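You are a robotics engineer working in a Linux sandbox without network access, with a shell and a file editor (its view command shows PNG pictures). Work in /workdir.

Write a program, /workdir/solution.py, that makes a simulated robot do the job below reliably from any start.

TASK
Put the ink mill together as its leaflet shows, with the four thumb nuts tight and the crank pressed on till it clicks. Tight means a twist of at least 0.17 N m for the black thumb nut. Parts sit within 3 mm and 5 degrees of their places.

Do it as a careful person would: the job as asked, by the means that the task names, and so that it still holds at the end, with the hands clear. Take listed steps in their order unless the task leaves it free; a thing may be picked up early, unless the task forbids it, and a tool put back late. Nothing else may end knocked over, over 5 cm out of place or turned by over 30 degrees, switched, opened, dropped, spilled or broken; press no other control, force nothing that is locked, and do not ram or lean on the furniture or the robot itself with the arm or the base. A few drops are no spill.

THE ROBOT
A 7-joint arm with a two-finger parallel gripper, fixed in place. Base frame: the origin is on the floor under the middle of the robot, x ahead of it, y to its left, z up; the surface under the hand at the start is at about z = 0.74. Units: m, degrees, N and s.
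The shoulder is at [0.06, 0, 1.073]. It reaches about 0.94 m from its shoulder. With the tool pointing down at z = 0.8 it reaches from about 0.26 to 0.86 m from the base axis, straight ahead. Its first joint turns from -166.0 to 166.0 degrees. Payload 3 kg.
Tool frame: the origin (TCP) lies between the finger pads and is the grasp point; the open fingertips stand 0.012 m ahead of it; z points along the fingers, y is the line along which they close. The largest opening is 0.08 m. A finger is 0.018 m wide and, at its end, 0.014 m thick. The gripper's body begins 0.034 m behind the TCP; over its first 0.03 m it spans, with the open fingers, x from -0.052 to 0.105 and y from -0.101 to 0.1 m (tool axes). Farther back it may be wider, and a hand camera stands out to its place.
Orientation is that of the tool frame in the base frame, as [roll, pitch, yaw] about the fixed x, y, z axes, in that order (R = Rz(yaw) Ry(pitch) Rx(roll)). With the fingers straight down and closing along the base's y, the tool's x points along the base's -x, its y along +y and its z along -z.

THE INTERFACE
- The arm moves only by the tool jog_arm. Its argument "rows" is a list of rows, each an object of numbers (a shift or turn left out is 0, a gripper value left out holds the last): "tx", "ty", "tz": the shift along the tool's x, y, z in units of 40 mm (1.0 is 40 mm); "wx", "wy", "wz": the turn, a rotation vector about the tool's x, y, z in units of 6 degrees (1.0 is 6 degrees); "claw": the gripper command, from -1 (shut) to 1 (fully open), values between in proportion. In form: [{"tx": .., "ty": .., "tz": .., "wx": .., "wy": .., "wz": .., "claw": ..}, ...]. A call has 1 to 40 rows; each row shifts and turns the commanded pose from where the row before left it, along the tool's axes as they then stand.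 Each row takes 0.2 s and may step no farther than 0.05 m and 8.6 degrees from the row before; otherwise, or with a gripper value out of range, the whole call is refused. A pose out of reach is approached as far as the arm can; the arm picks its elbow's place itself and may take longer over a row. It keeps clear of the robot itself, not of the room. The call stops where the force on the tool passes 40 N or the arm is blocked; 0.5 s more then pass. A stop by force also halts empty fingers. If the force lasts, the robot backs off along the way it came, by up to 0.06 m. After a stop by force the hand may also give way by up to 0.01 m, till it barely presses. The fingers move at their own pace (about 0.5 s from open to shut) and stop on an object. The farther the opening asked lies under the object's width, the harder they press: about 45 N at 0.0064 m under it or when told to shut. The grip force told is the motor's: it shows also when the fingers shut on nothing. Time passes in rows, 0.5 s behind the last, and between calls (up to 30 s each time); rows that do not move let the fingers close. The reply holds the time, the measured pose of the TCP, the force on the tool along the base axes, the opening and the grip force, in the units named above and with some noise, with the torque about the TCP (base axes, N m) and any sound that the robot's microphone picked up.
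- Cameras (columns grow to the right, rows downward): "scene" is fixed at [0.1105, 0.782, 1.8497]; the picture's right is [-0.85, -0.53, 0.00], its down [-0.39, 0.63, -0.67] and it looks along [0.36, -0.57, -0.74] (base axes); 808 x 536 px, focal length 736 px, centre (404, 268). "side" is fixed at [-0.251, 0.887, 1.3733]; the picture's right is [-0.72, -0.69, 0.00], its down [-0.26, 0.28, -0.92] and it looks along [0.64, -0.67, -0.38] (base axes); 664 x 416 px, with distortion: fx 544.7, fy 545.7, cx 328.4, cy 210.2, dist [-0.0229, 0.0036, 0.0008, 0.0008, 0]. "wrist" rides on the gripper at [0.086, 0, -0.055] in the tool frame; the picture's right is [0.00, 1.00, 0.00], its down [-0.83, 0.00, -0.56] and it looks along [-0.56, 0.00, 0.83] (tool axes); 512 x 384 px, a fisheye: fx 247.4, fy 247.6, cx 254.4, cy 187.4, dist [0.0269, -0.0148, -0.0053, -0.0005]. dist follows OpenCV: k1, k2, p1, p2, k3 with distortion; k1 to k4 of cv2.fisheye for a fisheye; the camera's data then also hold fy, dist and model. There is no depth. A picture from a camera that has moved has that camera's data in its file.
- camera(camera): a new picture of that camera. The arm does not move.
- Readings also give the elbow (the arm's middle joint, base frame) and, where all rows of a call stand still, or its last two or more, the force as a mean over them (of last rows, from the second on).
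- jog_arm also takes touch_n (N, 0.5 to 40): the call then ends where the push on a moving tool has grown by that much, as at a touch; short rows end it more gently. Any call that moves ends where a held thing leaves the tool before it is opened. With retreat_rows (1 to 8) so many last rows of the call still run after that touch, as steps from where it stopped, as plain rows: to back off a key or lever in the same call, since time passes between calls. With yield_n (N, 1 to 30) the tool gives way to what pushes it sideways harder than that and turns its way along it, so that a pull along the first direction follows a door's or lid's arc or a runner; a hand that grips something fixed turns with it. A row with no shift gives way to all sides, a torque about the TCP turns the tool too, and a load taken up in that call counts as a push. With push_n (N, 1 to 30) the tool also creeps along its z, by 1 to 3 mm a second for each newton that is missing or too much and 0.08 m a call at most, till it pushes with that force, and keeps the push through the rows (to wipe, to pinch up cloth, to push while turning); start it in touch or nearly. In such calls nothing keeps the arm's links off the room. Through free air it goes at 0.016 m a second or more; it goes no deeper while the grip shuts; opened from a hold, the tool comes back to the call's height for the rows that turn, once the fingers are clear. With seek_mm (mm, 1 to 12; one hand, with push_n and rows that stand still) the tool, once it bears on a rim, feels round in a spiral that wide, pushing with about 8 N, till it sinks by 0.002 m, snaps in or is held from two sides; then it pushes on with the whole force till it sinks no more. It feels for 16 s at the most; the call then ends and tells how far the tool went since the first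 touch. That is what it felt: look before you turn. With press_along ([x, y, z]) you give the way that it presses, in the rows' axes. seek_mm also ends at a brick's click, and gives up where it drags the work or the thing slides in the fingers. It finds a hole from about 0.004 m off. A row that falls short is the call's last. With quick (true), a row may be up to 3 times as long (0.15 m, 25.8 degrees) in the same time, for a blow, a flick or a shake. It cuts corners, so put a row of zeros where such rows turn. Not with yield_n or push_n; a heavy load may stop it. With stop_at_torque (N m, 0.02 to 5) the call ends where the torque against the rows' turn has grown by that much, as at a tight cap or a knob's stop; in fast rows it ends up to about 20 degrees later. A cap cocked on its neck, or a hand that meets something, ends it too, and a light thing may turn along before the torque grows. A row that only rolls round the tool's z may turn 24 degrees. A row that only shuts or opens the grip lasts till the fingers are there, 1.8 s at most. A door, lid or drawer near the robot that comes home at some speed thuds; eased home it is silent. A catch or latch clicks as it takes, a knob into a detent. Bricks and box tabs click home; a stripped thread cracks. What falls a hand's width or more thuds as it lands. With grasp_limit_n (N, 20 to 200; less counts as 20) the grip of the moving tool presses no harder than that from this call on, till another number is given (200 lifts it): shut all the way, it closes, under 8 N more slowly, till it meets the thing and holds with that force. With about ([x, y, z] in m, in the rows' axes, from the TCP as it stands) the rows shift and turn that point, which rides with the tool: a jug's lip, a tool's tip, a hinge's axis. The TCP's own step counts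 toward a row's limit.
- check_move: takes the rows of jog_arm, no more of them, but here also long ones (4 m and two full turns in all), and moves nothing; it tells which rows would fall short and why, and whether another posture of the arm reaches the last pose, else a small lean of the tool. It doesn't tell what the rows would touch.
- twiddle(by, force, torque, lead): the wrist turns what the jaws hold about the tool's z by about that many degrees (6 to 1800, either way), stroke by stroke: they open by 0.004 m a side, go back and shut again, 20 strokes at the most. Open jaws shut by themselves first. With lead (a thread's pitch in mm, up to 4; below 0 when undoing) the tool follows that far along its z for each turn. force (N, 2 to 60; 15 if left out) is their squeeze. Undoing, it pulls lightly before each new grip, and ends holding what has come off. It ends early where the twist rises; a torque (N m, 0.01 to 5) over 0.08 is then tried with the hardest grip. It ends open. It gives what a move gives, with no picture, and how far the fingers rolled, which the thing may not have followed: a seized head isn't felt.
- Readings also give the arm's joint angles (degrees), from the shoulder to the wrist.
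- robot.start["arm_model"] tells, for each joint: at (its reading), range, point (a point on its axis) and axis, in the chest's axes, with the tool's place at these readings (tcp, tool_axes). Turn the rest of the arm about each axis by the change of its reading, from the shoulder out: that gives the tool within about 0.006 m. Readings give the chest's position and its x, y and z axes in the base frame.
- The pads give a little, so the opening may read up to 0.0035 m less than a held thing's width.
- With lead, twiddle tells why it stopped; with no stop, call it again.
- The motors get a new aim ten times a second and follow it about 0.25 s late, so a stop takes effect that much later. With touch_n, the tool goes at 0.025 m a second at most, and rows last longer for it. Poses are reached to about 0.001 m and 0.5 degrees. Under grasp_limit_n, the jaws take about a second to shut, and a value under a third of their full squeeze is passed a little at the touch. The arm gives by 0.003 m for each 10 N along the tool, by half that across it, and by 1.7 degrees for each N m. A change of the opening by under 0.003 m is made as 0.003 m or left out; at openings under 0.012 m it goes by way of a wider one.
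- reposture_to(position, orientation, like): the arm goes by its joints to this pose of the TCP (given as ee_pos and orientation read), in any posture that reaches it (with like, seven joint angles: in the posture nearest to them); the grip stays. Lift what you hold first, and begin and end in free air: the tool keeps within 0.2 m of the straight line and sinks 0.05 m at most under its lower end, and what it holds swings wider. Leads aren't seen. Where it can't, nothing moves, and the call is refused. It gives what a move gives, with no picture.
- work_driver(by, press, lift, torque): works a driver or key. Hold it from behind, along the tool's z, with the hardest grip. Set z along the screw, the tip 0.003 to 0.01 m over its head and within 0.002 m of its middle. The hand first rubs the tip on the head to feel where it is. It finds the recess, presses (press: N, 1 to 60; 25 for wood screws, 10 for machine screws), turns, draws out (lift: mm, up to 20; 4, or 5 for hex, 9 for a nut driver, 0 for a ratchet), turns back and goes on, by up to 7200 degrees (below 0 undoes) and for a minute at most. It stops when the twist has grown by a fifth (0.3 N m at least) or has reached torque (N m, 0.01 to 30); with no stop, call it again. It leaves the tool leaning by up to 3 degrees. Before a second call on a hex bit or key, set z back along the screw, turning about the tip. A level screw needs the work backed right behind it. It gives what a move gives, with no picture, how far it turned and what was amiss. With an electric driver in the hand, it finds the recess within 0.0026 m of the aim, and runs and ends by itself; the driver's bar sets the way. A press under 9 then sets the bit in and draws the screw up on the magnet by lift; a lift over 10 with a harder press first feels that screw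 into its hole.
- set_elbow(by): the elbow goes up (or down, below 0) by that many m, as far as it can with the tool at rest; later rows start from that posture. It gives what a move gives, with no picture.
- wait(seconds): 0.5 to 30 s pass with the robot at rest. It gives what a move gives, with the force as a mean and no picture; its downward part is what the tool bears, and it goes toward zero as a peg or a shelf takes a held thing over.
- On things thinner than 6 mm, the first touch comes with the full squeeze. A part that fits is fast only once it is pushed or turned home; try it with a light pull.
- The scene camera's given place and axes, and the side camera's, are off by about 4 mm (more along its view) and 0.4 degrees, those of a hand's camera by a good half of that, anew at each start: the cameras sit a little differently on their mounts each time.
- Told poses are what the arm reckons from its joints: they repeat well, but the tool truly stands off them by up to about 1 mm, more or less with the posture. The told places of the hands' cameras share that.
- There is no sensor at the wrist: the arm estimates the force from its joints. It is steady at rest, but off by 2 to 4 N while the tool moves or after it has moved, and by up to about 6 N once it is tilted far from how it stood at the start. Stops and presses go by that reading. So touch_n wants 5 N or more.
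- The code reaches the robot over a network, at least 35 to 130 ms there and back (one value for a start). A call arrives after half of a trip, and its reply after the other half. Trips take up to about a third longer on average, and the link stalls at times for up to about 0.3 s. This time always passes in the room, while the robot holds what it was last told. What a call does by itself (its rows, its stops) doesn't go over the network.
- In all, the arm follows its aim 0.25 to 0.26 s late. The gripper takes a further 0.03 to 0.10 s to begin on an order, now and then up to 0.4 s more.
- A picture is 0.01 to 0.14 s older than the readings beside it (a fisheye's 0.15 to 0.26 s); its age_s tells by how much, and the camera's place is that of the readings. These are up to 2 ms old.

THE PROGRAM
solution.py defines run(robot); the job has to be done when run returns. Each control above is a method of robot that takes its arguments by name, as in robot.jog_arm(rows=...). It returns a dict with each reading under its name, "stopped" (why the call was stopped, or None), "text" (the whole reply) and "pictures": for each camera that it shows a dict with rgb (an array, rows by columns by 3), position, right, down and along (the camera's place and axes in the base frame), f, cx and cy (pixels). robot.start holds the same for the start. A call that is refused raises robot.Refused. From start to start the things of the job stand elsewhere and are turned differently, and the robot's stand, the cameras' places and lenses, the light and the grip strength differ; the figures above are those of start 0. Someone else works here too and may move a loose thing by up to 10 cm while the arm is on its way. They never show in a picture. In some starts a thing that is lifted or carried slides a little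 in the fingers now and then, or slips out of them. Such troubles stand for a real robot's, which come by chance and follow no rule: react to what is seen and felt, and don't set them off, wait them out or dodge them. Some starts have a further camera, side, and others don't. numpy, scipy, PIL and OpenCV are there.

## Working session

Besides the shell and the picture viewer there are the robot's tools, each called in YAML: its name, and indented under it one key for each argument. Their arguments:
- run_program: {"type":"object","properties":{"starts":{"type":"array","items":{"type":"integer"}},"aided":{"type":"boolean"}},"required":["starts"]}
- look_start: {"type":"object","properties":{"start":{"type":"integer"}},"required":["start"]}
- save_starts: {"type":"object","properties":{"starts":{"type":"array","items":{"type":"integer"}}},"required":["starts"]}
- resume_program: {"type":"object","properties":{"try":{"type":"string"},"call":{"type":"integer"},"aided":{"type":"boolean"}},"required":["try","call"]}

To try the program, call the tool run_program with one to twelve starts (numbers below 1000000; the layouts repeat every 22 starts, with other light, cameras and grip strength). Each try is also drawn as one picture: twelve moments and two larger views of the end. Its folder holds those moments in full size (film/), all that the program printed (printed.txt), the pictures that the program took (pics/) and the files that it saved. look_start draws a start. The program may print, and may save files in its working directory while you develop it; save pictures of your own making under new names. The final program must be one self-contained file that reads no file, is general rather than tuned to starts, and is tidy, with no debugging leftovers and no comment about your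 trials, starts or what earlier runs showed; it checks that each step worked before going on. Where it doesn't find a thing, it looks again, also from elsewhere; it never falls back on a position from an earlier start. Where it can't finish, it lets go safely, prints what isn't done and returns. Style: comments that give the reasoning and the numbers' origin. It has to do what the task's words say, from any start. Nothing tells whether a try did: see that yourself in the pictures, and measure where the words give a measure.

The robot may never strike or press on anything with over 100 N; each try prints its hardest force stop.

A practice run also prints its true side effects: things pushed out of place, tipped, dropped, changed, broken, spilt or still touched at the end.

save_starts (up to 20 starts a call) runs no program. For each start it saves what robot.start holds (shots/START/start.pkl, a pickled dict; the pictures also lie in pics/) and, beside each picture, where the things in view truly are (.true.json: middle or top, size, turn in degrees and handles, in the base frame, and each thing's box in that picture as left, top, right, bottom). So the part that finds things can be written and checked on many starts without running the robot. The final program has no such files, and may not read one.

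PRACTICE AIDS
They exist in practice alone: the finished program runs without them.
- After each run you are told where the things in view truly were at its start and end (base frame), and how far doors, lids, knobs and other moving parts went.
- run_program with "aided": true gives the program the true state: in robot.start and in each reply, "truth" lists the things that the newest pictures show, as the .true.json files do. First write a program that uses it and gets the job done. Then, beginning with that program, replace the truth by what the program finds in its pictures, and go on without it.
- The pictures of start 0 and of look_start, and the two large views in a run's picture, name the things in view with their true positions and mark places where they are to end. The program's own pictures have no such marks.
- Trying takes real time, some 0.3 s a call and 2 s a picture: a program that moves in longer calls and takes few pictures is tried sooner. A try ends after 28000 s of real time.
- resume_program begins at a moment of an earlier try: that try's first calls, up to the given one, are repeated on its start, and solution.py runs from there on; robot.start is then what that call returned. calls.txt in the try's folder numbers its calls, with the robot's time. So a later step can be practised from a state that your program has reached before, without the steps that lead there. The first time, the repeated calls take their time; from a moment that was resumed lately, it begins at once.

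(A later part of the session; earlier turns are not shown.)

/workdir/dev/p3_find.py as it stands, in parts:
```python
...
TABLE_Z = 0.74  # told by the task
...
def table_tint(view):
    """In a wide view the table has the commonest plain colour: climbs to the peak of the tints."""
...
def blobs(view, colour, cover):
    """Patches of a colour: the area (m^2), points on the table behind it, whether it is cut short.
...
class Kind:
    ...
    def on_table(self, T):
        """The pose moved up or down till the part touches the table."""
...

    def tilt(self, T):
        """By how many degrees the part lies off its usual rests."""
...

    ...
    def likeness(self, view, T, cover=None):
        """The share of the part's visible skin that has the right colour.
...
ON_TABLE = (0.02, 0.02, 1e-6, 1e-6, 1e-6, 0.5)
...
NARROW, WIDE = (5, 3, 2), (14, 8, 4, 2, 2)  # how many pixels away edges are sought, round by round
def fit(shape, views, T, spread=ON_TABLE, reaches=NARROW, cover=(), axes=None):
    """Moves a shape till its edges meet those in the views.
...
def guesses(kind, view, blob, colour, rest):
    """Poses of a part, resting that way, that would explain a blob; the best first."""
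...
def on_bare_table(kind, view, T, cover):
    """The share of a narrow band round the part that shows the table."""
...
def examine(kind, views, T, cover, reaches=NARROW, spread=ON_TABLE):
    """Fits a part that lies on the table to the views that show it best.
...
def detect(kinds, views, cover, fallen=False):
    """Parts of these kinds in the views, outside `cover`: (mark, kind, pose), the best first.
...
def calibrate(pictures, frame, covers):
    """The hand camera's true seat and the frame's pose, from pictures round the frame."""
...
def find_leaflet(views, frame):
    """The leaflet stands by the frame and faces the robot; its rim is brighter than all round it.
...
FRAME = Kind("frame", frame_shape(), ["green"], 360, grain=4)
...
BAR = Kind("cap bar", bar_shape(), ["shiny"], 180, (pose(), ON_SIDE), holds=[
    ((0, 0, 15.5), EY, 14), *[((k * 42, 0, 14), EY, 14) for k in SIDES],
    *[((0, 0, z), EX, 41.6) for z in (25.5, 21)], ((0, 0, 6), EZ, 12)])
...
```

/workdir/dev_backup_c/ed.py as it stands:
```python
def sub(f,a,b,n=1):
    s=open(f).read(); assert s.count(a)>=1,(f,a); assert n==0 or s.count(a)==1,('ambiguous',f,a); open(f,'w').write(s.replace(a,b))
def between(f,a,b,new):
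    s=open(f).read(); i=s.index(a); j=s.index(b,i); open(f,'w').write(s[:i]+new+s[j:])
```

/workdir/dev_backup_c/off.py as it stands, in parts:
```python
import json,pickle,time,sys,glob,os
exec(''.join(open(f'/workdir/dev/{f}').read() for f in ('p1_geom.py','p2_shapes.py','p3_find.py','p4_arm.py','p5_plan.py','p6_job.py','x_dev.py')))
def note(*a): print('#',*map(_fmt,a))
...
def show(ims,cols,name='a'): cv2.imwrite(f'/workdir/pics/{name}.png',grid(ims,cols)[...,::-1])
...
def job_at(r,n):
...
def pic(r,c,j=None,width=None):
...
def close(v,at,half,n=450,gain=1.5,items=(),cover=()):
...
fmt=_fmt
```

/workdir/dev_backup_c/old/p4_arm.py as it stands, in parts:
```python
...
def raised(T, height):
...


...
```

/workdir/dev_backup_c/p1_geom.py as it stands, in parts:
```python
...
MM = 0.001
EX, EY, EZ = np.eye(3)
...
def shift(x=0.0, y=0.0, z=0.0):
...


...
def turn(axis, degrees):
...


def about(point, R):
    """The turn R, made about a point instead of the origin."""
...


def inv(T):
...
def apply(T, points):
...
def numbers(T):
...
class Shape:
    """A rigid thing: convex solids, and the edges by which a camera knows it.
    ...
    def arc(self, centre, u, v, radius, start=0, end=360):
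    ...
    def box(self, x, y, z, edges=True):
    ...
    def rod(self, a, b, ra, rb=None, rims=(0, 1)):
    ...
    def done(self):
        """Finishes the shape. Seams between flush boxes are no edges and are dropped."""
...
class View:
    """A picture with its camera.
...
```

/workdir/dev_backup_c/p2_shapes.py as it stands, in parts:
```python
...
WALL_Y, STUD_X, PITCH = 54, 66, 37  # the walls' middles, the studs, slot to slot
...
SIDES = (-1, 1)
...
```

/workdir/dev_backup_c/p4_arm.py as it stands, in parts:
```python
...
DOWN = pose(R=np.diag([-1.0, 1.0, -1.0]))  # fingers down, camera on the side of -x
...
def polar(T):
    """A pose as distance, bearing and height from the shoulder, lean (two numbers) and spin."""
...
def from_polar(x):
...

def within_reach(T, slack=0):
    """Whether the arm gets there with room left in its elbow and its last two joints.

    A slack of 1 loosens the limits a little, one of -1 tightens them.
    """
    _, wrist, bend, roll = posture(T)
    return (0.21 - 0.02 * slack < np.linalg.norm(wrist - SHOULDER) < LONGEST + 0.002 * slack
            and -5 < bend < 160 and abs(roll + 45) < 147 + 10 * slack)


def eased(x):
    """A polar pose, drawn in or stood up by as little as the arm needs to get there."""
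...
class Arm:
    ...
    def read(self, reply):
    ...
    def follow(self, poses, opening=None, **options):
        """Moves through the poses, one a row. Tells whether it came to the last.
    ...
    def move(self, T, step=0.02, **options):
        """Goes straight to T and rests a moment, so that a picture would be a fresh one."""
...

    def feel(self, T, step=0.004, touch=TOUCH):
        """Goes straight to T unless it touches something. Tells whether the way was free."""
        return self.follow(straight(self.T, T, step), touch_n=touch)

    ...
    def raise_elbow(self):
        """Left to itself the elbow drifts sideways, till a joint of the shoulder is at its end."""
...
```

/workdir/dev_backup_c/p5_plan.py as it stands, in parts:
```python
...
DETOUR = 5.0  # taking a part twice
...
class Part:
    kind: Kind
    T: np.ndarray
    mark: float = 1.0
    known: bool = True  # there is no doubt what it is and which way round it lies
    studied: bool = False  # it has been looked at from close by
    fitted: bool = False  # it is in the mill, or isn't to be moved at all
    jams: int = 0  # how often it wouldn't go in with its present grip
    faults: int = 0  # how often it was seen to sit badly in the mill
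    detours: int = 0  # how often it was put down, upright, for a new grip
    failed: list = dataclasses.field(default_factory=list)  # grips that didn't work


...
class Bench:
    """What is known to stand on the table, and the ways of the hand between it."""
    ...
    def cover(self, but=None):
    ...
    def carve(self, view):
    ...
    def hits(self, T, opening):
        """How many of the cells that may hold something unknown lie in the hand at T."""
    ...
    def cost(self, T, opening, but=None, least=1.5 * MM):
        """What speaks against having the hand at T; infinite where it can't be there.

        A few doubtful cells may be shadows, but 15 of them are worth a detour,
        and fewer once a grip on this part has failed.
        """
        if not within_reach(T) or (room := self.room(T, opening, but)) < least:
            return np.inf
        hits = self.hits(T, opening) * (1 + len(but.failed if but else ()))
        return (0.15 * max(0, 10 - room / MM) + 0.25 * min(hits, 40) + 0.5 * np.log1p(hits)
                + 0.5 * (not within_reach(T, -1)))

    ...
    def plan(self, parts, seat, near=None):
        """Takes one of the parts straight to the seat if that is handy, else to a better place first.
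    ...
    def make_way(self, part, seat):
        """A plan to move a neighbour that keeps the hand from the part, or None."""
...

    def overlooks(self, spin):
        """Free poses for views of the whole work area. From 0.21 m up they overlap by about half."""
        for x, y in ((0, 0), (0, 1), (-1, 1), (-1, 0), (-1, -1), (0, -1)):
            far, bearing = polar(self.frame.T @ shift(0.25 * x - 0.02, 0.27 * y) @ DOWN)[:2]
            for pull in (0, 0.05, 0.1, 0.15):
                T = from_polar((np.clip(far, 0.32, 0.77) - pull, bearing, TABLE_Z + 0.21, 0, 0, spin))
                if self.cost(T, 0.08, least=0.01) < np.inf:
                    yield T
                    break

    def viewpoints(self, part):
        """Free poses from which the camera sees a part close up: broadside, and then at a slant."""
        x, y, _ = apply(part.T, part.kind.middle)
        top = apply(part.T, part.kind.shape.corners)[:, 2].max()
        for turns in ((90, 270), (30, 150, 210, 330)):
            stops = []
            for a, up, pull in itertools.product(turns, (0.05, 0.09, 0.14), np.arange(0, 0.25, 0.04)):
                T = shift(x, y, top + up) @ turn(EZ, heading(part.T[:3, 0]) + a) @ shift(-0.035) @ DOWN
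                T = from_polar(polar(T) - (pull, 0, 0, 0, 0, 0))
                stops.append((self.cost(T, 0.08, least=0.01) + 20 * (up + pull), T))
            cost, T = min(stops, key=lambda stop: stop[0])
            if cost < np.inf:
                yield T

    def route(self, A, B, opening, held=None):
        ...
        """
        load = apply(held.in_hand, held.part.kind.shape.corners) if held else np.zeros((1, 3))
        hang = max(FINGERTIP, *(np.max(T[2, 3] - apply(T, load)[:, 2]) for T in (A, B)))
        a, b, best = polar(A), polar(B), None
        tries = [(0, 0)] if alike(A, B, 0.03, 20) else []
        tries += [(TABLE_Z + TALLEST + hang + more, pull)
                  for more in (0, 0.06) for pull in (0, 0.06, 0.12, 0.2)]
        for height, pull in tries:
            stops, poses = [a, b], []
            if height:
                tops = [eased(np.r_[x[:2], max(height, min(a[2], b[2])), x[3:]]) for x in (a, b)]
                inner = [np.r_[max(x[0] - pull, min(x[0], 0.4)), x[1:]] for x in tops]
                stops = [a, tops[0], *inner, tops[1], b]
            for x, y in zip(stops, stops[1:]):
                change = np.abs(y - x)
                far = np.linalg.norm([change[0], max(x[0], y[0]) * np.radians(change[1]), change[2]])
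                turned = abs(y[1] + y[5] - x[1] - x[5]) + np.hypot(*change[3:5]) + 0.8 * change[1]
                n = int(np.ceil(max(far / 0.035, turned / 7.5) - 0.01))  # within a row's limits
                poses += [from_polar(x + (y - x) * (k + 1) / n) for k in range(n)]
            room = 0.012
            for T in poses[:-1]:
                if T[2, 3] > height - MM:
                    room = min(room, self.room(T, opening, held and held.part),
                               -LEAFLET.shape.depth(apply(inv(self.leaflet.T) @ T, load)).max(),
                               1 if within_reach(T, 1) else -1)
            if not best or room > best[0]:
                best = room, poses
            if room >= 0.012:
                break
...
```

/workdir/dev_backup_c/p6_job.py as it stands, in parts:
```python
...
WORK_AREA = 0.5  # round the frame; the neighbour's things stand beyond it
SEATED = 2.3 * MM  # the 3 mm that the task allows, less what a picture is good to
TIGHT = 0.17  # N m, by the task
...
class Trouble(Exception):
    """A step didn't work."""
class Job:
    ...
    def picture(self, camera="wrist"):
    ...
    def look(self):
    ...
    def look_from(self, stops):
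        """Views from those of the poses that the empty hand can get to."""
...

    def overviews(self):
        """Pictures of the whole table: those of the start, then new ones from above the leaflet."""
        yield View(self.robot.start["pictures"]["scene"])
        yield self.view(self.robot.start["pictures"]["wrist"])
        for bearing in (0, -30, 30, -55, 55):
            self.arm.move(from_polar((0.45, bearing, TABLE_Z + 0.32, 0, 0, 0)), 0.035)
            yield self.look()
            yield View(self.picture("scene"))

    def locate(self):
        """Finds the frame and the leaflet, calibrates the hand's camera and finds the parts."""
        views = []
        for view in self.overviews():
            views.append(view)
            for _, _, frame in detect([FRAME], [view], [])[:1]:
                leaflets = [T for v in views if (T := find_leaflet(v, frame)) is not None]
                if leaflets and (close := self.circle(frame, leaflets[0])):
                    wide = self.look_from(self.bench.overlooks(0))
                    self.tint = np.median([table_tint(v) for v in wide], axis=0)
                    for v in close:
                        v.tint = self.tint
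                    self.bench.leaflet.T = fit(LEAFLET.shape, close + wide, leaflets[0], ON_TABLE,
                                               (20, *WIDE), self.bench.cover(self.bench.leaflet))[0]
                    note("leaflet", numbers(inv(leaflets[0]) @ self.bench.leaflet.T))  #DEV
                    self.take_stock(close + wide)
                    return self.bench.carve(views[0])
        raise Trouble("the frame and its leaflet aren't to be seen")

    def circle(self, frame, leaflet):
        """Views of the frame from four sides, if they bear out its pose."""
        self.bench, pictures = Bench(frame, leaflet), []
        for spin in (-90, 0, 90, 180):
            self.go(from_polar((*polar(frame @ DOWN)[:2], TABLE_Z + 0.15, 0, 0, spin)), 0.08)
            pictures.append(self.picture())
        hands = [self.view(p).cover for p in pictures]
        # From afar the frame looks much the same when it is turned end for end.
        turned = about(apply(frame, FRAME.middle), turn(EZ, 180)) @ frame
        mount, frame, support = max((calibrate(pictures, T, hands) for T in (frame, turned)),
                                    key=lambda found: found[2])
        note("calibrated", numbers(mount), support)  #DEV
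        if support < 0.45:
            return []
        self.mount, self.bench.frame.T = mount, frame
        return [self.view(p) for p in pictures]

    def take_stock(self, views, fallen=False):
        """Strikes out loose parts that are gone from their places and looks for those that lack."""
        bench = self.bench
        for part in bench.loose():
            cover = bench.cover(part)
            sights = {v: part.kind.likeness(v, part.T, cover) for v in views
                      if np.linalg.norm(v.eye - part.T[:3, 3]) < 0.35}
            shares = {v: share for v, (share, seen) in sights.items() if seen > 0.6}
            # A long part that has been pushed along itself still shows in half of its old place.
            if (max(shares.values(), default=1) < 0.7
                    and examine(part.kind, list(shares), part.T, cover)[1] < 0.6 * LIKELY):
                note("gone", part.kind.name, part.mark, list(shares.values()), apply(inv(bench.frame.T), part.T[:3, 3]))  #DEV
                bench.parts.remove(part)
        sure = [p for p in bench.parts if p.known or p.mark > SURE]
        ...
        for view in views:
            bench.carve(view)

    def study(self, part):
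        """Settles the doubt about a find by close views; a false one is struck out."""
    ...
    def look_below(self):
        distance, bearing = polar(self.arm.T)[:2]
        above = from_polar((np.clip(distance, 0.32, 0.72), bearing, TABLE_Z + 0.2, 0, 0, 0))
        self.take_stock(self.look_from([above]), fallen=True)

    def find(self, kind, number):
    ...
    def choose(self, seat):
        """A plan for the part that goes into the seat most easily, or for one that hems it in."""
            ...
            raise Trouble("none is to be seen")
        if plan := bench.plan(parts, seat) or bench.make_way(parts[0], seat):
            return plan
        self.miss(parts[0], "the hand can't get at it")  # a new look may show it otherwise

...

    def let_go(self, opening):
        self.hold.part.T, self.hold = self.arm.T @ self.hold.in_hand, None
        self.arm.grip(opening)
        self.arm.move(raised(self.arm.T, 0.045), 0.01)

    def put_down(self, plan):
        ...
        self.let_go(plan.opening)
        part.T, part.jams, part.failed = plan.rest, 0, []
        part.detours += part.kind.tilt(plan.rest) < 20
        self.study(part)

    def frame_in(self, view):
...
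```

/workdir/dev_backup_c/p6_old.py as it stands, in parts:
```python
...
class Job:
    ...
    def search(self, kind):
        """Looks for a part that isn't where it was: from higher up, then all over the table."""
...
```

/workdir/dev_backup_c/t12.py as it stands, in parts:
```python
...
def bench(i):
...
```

View /workdir/pics/a.png

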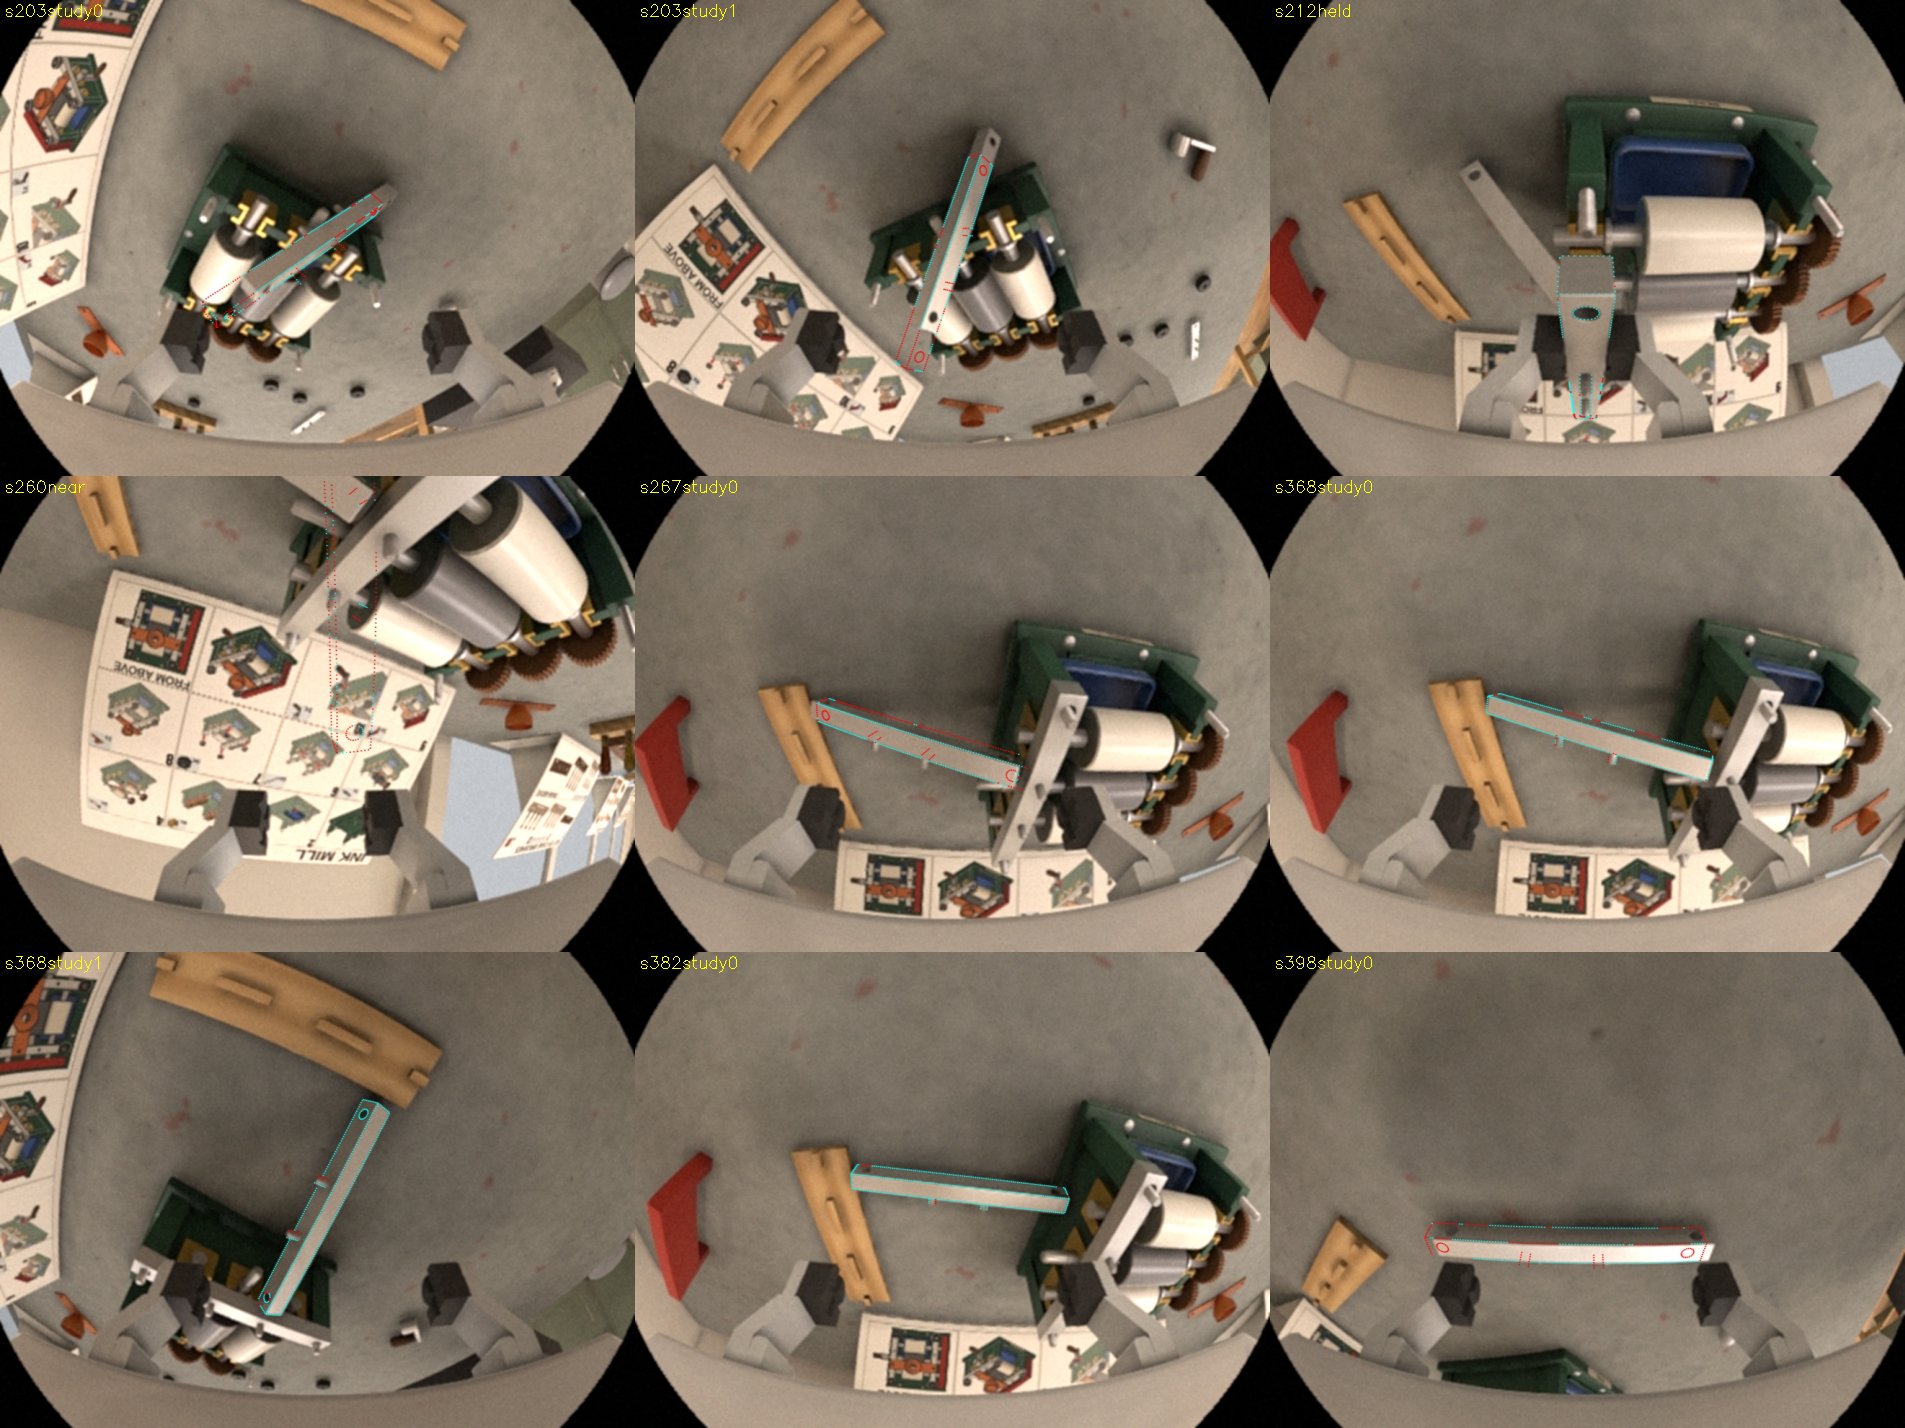

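```bash
cd /workdir/dev; cat > t.py <<'EOF'
exec(open('off.py').read())
import re
n=0
for d in sorted(glob.glob('/workdir/runs/*')):
    if not os.path.exists(d+'/log.txt') or not os.path.exists(d+'/state0.pkl'): continue
    try: fr=job_at(d.split('/')[-1],0).bench.frame.T
    except Exception as e: continue
    L=open(d+'/log.txt').read().split('\n'); step=None; tg=0; n+=1
    for i,l in enumerate(L):
        if '====' in l: step=l.split()[3]
        if l and l[0].isdigit() and ' t=' in l: last=l; t=float(re.search(r' t=([\d.]+)',l)[1])
        if l.startswith('# gripped'): tg=t
        if 'MISS it slipped' in l:
            p=np.array(eval(re.search(r'p=(\[.*?\])',last)[1])); q=apply(inv(fr),p)
            nxt=[x for x in L[i:i+60] if x.startswith('# found') or x.startswith('# studied')][:2]
            print(d.split('/')[-1],step,'dt %.1f'%(t-tg),fmt(q.round(2)),[x[2:60] for x in nxt][:1])
print(n)
EOF
python t.py
```

```text
013_start0 4 dt 1.4 [-0.12 0.15 0.06] ['found bearing block 0.868 [-0.118 0.156 8.9e-05] [-3.04e-1']
013_start13 4 dt 1.4 [0.13 -0.05 0.05] ['found bearing block 0.767 [0.117 -0.0574 7.8e-05] [1.41e-1']
013_start13 16 dt 3.1 [0.11 0.21 0.17] ['found hopper 0.314 [0.0916 0.223 0.0358] [2.18e-13 -5.05e-']
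013_start9 3 dt 1.3 [0.06 0.39 0.05] ['found bearing block 0.787 [0.056 0.395 -0.000478] [-4.72e-']
013_start9 3 dt 1.5 [0.05 0.39 0.05] ['found bearing block 0.826 [0.056 0.393 -0.000476] [-9.51e-']
013_start9 11 dt 1.3 [-0.29 0.13 0.06] ['found cap bar 0.952 [-0.322 0.105 -0.000165] [-7.15e-11 -2']
014_start7 10 dt 1.3 [-0.09 0.17 0.07] ['studied cap bar 0.562 0 [2.52e-11 2.37e-10 1]']
015_start23 11 dt 1.3 [-0.27 0.36 0.07] ['found cap bar 0.733 [-0.271 0.36 -0.000285] 0']
015_start24 10 dt 4.2 [-0.19 0.15 0.16] ['found cap bar 0.708 [-0.223 0.17 -0.000189] 0']
015_start25 4 dt 4.7 [-0.06 0.38 0.15] ['found bearing block 0.858 [-0.106 0.388 0.00722] 90']
015_start26 10 dt 4.1 [-0.02 0.33 0.16] ['found cap bar 0.88 [-0.0207 0.345 -0.00037] 0']
015_start26 11 dt 1.7 [-0.06 0.45 0.07] ['found cap bar 0.89 [-0.0596 0.454 -0.000507] 0']
015_start26 16 dt 1.2 [0.21 0.33 0.07] ['found hopper 0.904 [0.213 0.329 -0.000182] 0']
015_start32 2 dt 3.1 [-0.12 0.15 0.15] ['found bearing block 0.865 [-0.226 0.177 0.00717] 90']
015_start32 4 dt 1.2 [-0.1 0.36 0.05] ['found bearing block 0.888 [-0.0985 0.357 -0.000476] 0']
015_start32 12 dt 3.3 [0.01 0.25 0.15] ['found thumb nut 0.854 [0.000242 0.291 0.0113] 90']
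015_start34 0 dt 1.5 [-0.21 -0.06 0.06] ['found dish 0.847 [-0.206 -0.0549 0.000199] 0']
020_start28 14 dt 4.3 [-0.15 0.17 0.15] ['found thumb nut 0.911 [-0.165 0.185 -0.000218] 0']
020_start31 1 dt 5.2 [-0.1 0.2 0.15] ['found bearing block 0.812 [-0.0994 0.183 -0.000128] 0']
022_start45 10 dt 6.9 [-0 -0.05 0.13] ['found cap bar 0.596 [0.00229 -0.0656 0.0694] 47.6']
022_start49 1 dt 3.3 [-0.05 0.32 0.15] ['found bearing block 0.843 [0.0141 0.315 0.00715] 90']
022_start49 17 dt 3.1 [0.05 -0.32 0.21] ['found guard 0.982 [0.0528 -0.362 0.00806] 90']
022_start49 17 dt 10.3 [-0.15 -0.1 0.17] ['found guard 0.966 [-0.206 -0.157 0.00787] 90']
022_start50 10 dt 3.0 [-0.11 0.08 0.16] ['found cap bar 0.961 [-0.154 0.103 -0.000122] 0']
022_start50 11 dt 1.4 [-0.03 0.26 0.07] ['found cap bar 0.7 [-0.0272 0.258 -4.06e-05] 0']
022_start51 1 dt 4.4 [-0.06 0.39 0.15] ['found bearing block 0.917 [-0.0432 0.346 -0.00025] 0']
022_start51 1 dt 1.3 [-0.18 0.28 0.05] ['found bearing block 0.864 [-0.185 0.278 -0.00015] 0']
56
```

```bash
cd /workdir/dev; python - <<'EOF'
from ed import *
# polar interpolation as a function of its own
sub('p4_arm.py','''def within_reach(T, slack=0):''','''def curved(*stops):
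    """Poses on the way through polar stops (the first left out), within a row's limits each."""
    poses = []
    for x, y in zip(stops, stops[1:]):
        change = np.abs(y - x)
        far = np.linalg.norm([change[0], max(x[0], y[0]) * np.radians(change[1]), change[2]])
        turned = abs(y[1] + y[5] - x[1] - x[5]) + np.hypot(*change[3:5]) + 0.8 * change[1]
        n = int(np.ceil(max(far / 0.035, turned / 7.5) - 0.01))
        poses += [from_polar(x + (y - x) * (k + 1) / n) for k in range(n)]
    return poses


def within_reach(T, slack=0):''')
between('p5_plan.py','''            stops, poses = [a, b], []
''','''            room = 0.012
''','''            stops = []
            if height:
                tops = [eased(np.r_[x[:2], max(height, min(a[2], b[2])), x[3:]]) for x in (a, b)]
                inner = [np.r_[max(x[0] - pull, min(x[0], 0.4)), x[1:]] for x in tops]
                stops = [tops[0], *inner, tops[1]]
            poses = curved(a, *stops, b)
''')
sub('p4_arm.py','''    def feel(self, T, step''','''    def swing(self, distance, bearing, height, spin=0):
        """Takes the open hand, fingers down, to a polar pose: up first, or down last."""
        here, there = polar(self.T), np.array([distance, bearing, TABLE_Z + height, 0, 0, spin])
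        corner = np.r_[(here if here[2] < there[2] else there)[:2], max(here[2], there[2]), there[3:]]
        self.raise_elbow()
        self.follow([*curved(here, corner, there), from_polar(there)], 0.08)

    def feel(self, T, step''')
between('p6_job.py','''    def overviews(self):''','''    def take_stock(''','''    def overviews(self):
        """Pictures of the whole table: those of the start, then new ones."""
        yield View(self.robot.start["pictures"]["scene"])
        yield self.view(self.robot.start["pictures"]["wrist"])
        for bearing in (0, -30, 30, -55, 55):
            self.arm.swing(0.45, bearing, OVERHEAD)
            yield self.look()
            yield View(self.picture("scene"))

    def locate(self):
        """Finds the frame and the leaflet, calibrates the hand's camera and finds the parts."""
        for view in self.overviews():
            for _, _, frame in detect([FRAME], [view], [])[:1]:
                self.arm.swing(*polar(frame @ DOWN)[:2], OVERHEAD)
                if pictures := self.circle():
                    wide = self.look_from(self.bench.overlooks(0))
                    self.tint = np.median([table_tint(v) for v in wide], axis=0)
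                    self.take_stock([self.view(p) for p in pictures] + wide)
                    return self.bench.carve(View(self.robot.start["pictures"]["scene"]))
        raise Trouble("the frame and its leaflet aren't to be seen")

    def circle(self):
        """Pictures from four sides of the frame under the hand, if they show it and its leaflet."""
        for mark, _, frame in detect([FRAME], [self.look()], [])[:1]:
            note("from above", mark, polar(frame @ DOWN)[:2], polar(self.arm.T)[:2])  #DEV
            pictures = []
            for spin in (-90, 0, 90, 180):
                self.arm.swing(*polar(frame @ DOWN)[:2], 0.15, spin)
                pictures.append(self.picture())
            hands = [self.view(p).cover for p in pictures]
            # From afar the frame looks much the same when it is turned end for end.
            turned = about(apply(frame, FRAME.middle), turn(EZ, 180)) @ frame
            mount, frame, support = max((calibrate(pictures, T, hands) for T in (frame, turned)),
                                        key=lambda found: found[2])
            note("calibrated", numbers(mount), support)  #DEV
            if support > 0.45:
                self.mount = mount
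                leaflet, support = find_leaflet([self.view(p) for p in pictures], frame)
                note("leaflet", support, (inv(frame) @ leaflet)[:2, 3])  #DEV
                if support > 0.6:
                    self.bench = Bench(frame, leaflet)
                    return pictures
        return []

''')
sub('p6_job.py','''SEATED = 2.3''','''OVERHEAD = 0.32  # over the table: the hand is clear of the leaflet, the tallest thing
SEATED = 2.3''')
sub('p6_job.py','''    def let_go(self, opening):
''','''    def let_go(self, opening):
        """Opens and backs out along the fingers, since these may reach in under the part."""
''')
sub('p6_job.py','''self.arm.move(raised(self.arm.T, 0.045), 0.01)''','''self.arm.move(self.arm.T @ shift(z=-0.045), 0.01)''')
sub('p6_job.py','''        part.T, part.jams, part.failed = plan.rest, 0, []
        part.detours += part.kind.tilt(plan.rest) < 20
        self.study(part)
''','''        part.T, part.jams, part.failed = plan.rest, 0, []
        self.study(part)
        part.detours += part.kind.tilt(part.T) < 20
''')
# survey
between('p5_plan.py','''    def overlooks(self, spin):''','''    def viewpoints(''','''    def above(self, T, spins):
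        """Free poses 0.21 m over a place, or as near to it as the arm gets: one for each spin."""
        far, bearing = polar(T)[:2]
        for spin in spins:
            for pull in (0, 0.05, 0.1, 0.15):
                T = from_polar((np.clip(far, 0.32, 0.77) - pull, bearing, TABLE_Z + 0.21, 0, 0, spin))
                if self.cost(T, 0.08, least=0.01) < np.inf:
                    yield T
                    break

    def overlooks(self, spin):
        """Free poses for views of the whole work area, which overlap by about half."""
        for x, y in ((0, 0), (0, 1), (-1, 1), (-1, 0), (-1, -1), (0, -1)):
            yield from self.above(self.frame.T @ shift(0.25 * x - 0.02, 0.27 * y), [spin])

''')
sub('p5_plan.py','''        return (0.15 * max(0, 10 - room / MM) + 0.25 * min(hits, 40) + 0.5 * np.log1p(hits)
                + 0.5 * (not within_reach(T, -1)))''','''        return 0.15 * max(0, 10 - room / MM) + 0.5 * hits ** 0.85 + 0.5 * (not within_reach(T, -1))''')
sub('p5_plan.py','''    fitted: bool = False  #''','''    surveyed: bool = False  # so has what stands round it
    fitted: bool = False  #''')
sub('p6_job.py','''        if plan := bench.plan(parts, seat) or bench.make_way(parts[0], seat):
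            return plan
''','''        plan = bench.plan(parts, seat)
        if plan and not plan.part.surveyed and (plan.cost > 0.7 * DETOUR or plan.part.failed):
            # What stands close by looks larger than it is, till it has been seen from all sides.
            plan.part.surveyed = True
            note("survey", plan.cost, bench.hits(plan.grip, plan.opening))  #DEV
            self.take_stock(self.look_from(bench.above(plan.part.T, ROUND)))
            return self.choose(seat)
        if plan := plan or bench.make_way(parts[0], seat):
            return plan
''')
sub('p6_job.py','for spin in (-90, 0, 90, 180):\n                self.arm.swing','for spin in ROUND:\n                self.arm.swing')
sub('p6_job.py','''SEATED = 2.3''','''ROUND = (-90, 0, 90, 180)  # spins of the hand that take its camera round a place
SEATED = 2.3''')
sub('p6_job.py','''        distance, bearing = polar(self.arm.T)[:2]
        above = from_polar((np.clip(distance, 0.32, 0.72), bearing, TABLE_Z + 0.2, 0, 0, 0))
        self.take_stock(self.look_from([above]), fallen=True)
''','''        self.take_stock(self.look_from(self.bench.above(self.arm.T, [0])), fallen=True)
''')
EOF
grep -n "polar(" p4_arm.py | head; cat > t.py <<'EOF'
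exec(open('off.py').read())
r='022_start45'; j=job_at(r,11); b=j.bench
b.parts=[p for p in b.parts if p.fitted or p.kind is not BAR]
for cs in ((396,398),(417,419)):
    vs=[pic(r,c,j,0.08) for c in cs]; cover=b.cover(); ims=[]
    for v in vs:
        for area,blob,cut in blobs(v,'shiny',cover):
            if 0.2<area/BAR.seeds['shiny'][1]<2.5:
              for rest in BAR.rests:
                for T in guesses(BAR,v,blob,'shiny',rest):
                    T2,m=examine(BAR,vs,T,cover)
                    T3,m3=examine(BAR,vs,T,cover,WIDE)
                    print(cs,fmt(area/BAR.seeds['shiny'][1]),fmt(T2[:3,3]),fmt(T2[:3,2]),fmt(m),fmt(m3),[fmt(fit(BAR.shape,[w],T2,ON_TABLE,(2,),cover)[1]) for w in vs],[fmt(BAR.likeness(w,T2,cover)) for w in vs])
EOF
python t.py
```

```text
34:def polar(T):
44:def from_polar(x):
66:        poses += [from_polar(x + (y - x) * (k + 1) / n) for k in range(n)]
84:        if within_reach(from_polar(y)):
129:        here, there = polar(self.T), np.array([distance, bearing, TABLE_Z + height, 0, 0, spin])
132:        self.follow([*curved(here, corner, there), from_polar(there)], 0.08)
168:        _, bearing, _, *turned = polar(self.T)
170:        self.move(from_polar((0.55, bearing, TABLE_Z + 0.38, *turned)), 0.03)
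171:        T = from_polar((0.55, bearing, TABLE_Z + 0.38, 0, 0, 0))
(396, 398) 0.868 [0.567 -0.255 0.74] [-5.23e-11 1.96e-10 1] 0.632 0.626 ['0.734', '0.76'] ['(0.979 1)', '(0.964 1)']
(396, 398) 0.868 [0.564 -0.246 0.74] [-9.21e-13 -1.77e-11 1] 0.133 0.136 ['0.157', '0.208'] ['(0.811 0.954)', '(0.678 1)']
(396, 398) 0.868 [0.572 -0.243 0.747] [-0.329 -0.944 4.74e-11] 0.145 0.129 ['0.209', '0.166'] ['(0.79 0.941)', '(0.757 1)']
(396, 398) 0.868 [0.573 -0.244 0.747] [-0.538 -0.843 1.21e-11] 0.147 0.149 ['0.16', '0.248'] ['(0.796 0.995)', '(0.669 1)']
(396, 398) 0.868 [0.566 -0.255 0.747] [0.551 0.835 2.32e-11] 0.136 0.137 ['0.175', '0.219'] ['(0.805 0.996)', '(0.634 1)']
(396, 398) 0.641 [0.572 -0.257 0.74] [-1.61e-11 1.97e-10 1] 0.588 0.629 ['0.687', '0.751'] ['(0.966 1)', '(0.974 1)']
(396, 398) 0.641 [0.564 -0.26 0.747] [0.46 0.888 2.83e-10] 0.397 0.404 ['0.664', '0.72'] ['(0.995 1)', '(0.963 1)']
(396, 398) 0.641 [0.57 -0.249 0.747] [-0.459 -0.888 3.45e-10] 0.4 0.396 ['0.605', '0.775'] ['(0.995 1)', '(0.97 1)']
(417, 419) 0.881 [0.585 -0.259 0.74] [-7.32e-11 3.49e-11 1] 0.163 0.177 ['0.252', '0.2'] ['(0.847 0.949)', '(0.714 1)']
(417, 419) 0.881 [0.588 -0.258 0.74] [-6.04e-11 2.99e-11 1] 0.13 0.117 ['0.232', '0.155'] ['(0.818 1)', '(0.556 1)']
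(417, 419) 0.881 [0.589 -0.253 0.747] [-0.553 -0.833 2.06e-12] 0.165 0.154 ['0.239', '0.208'] ['(0.803 1)', '(0.64 1)']
(417, 419) 0.881 [0.583 -0.265 0.747] [0.556 0.831 1.88e-11] 0.156 0.15 ['0.22', '0.21'] ['(0.796 1)', '(0.635 1)']
(417, 419) 0.881 [0.588 -0.252 0.747] [-0.335 -0.942 2.04e-11] 0.15 0.171 ['0.229', '0.188'] ['(0.77 0.94)', '(0.708 1)']
(417, 419) 0.709 [0.584 -0.264 0.74] [-5.64e-11 2.17e-10 1] 0.746 0.743 ['0.838', '0.737'] ['(0.99 1)', '(0.986 1)']
(417, 419) 0.709 [0.58 -0.269 0.747] [0.469 0.883 3.66e-10] 0.442 0.434 ['0.771', '0.766'] ['(0.995 1)', '(0.975 1)']
(417, 419) 0.709 [0.586 -0.258 0.747] [-0.468 -0.884 3.47e-10] 0.438 0.447 ['0.697', '0.823'] ['(0.99 1)', '(0.982 1)']
```

```bash
cd /workdir/dev; cat >> t.py <<'EOF'
ims=[]
for cs in ((396,398),(417,419)):
    vs=[pic(r,c,j,0.08) for c in cs]
    T0=[T for m,k,T in detect([BAR],vs,cover,True)][0]
    for v in vs:
        mid=apply(T0,BAR.middle)
        ims.append(close(v,mid,0.09,n=700,gain=1.2))
    for roll in (90,180,270):
        T=BAR.on_table(T0@about(BAR.middle,turn(EX,roll)))
        T,m=examine(BAR,vs,T,cover,WIDE)
        print(roll,m,[fmt(fit(BAR.shape,[w],T,ON_TABLE,(2,),cover)[1]) for w in vs],[on_bare_table(BAR,w,T,cover) for w in vs],[fmt(BAR.likeness(w,T,cover)) for w in vs])
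show(ims,2)
EOF
python t.py | tail -6
```

```text
90 0.4065112466133807 ['0.665', '0.717'] [np.float64(0.9591836734693877), np.float64(1.0)] ['(0.995 1)', '(0.963 1)']
180 0.285393758987342 ['0.645', '0.54'] [np.float64(1.0), np.float64(0.9523809523809523)] ['(0.565 0.892)', '(0.82 1)']
270 0.3961864079222707 ['0.599', '0.732'] [np.float64(0.9487179487179487), np.float64(1.0)] ['(0.98 0.995)', '(0.971 1)']
90 0.4427490025144807 ['0.765', '0.758'] [np.float64(0.9607843137254902), np.float64(1.0)] ['(0.995 1)', '(0.975 1)']
180 0.41993693180582586 ['0.649', '0.553'] [np.float64(1.0), np.float64(1.0)] ['(0.571 0.932)', '(0.846 1)']
270 0.43589715072917123 ['0.683', '0.814'] [np.float64(1.0), np.float64(1.0)] ['(0.97 1)', '(0.976 1)']
```

View /workdir/pics/a.png

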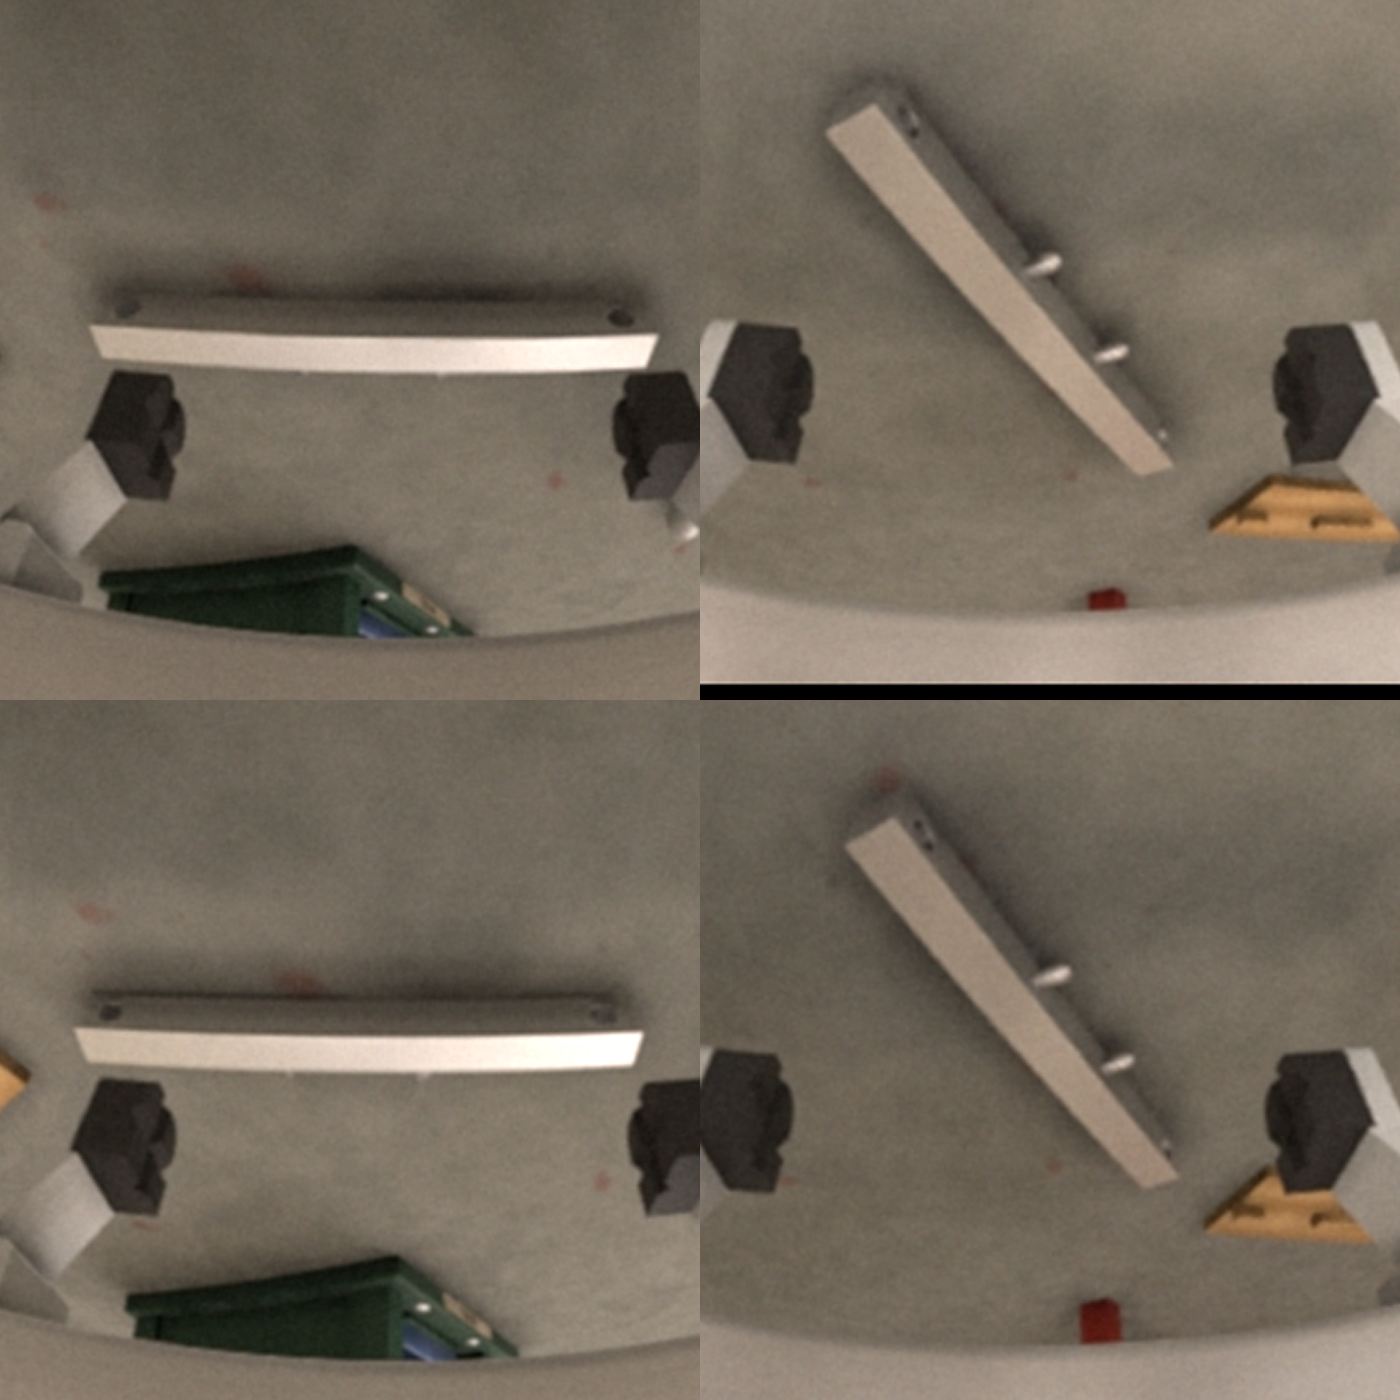

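```bash
cd /workdir/dev; cat > t.py <<'EOF'
exec(open('off.py').read())
def shape(L,W,z0,H,pin=22,hole=3.45):
    s = Shape(1.5, "shiny")
    s.box((-L, L), (-W, W), (z0, H))
    s.colour = None
    for k in SIDES:
        s.arc((k * STUD_X, 0, H), EX, EY, hole)
        s.arc((k * STUD_X, 0, z0), EX, EY, hole)
        s.rod((k * PITCH / 2, 0, H-.2), (k * PITCH / 2, 0, pin), 2.3, rims=(0,))
    return s.done()
r='022_start45'; j=job_at(r,11); b=j.bench
b.parts=[p for p in b.parts if p.fitted or p.kind is not BAR]; cover=b.cover()
sets=[]
for cs in ((396,398),(417,419)):
    vs=[pic(r,c,j,0.08) for c in cs]
    T0=[T for m,k,T in detect([BAR],vs,cover,True)][0]
    Ts=[BAR.on_table(T0@about(BAR.middle,turn(EX,roll))) for roll in (0,90,270)]
    sets.append((vs,Ts))
vs=[pic(r,c,j,0.08) for c in (239,241)]
T0=[T for m,k,T in detect([BAR],vs,cover,True)][0]
sets.append((vs,[BAR.on_table(T0@about(BAR.middle,turn(EX,roll))) for roll in (0,90,270)]))
for W,H in ((7,12.2),(7,13),(6.6,12.2),(6.6,13),(7.4,12.2),(7.4,13),(7,13.6)):
    sh=shape(75,W,0,H); out=[]
    for vs,Ts in sets:
        for T in Ts:
            T=raised(T,TABLE_Z-apply(T,sh.corners)[:,2].min())
            T2,s=fit(sh,vs,T,ON_TABLE,WIDE,cover)
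            T3,s3=fit(sh,vs,T2,(0.01,0.01,0.002,1e-6,1e-6,0.1),NARROW,cover)
            out.append('%.2f/%.2f@%.1f'%(s,s3,(T3-T2)[2,3]/MM))
        out.append('|')
    print(W,H,*out)
EOF
python t.py
```

```text
7 12.2 0.65/0.74@0.5 0.41/0.85@-1.3 0.43/0.83@-1.3 | 0.76/0.77@0.3 0.46/0.88@-1.3 0.46/0.86@-1.3 | 0.91/0.91@-0.3 0.21/0.21@-0.4 0.52/0.52@-1.0 |
7 13 0.68/0.67@0.0 0.44/0.82@-1.4 0.44/0.81@-1.4 | 0.72/0.75@-0.1 0.49/0.87@-1.4 0.48/0.85@-1.4 | 0.87/0.90@-1.1 0.57/0.73@-1.9 0.61/0.76@-1.9 |
6.6 12.2 0.77/0.76@0.3 0.56/0.84@-0.7 0.56/0.82@-0.7 | 0.81/0.81@0.3 0.68/0.87@-0.8 0.66/0.86@-0.8 | 0.91/0.91@-0.1 0.17/0.21@-0.5 0.63/0.61@-0.9 |
6.6 13 0.78/0.78@-0.4 0.80/0.86@-0.6 0.78/0.84@-0.6 | 0.82/0.82@-0.5 0.82/0.88@-0.7 0.82/0.86@-0.7 | 0.88/0.92@-0.9 0.76/0.81@-1.0 0.80/0.85@-1.0 |
7.4 12.2 0.45/0.54@1.2 0.33/0.70@-2.0 0.34/0.70@-2.0 | 0.53/0.58@1.1 0.38/0.77@-2.0 0.37/0.73@-2.0 | 0.87/0.85@-0.6 0.19/0.18@3.1 0.35/0.56@-2.5 |
7.4 13 0.46/0.54@0.7 0.32/0.68@-2.2 0.31/0.68@-2.2 | 0.53/0.57@0.7 0.38/0.73@-2.3 0.36/0.72@-2.3 | 0.64/0.78@-1.4 0.46/0.63@-2.9 0.40/0.65@-3.0 |
7 13.6 0.54/0.61@-0.5 0.41/0.75@-1.3 0.41/0.74@-1.3 | 0.57/0.71@-0.6 0.48/0.80@-1.3 0.47/0.79@-1.3 | 0.71/0.84@-1.7 0.49/0.73@-2.1 0.52/0.76@-2.1 |
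```

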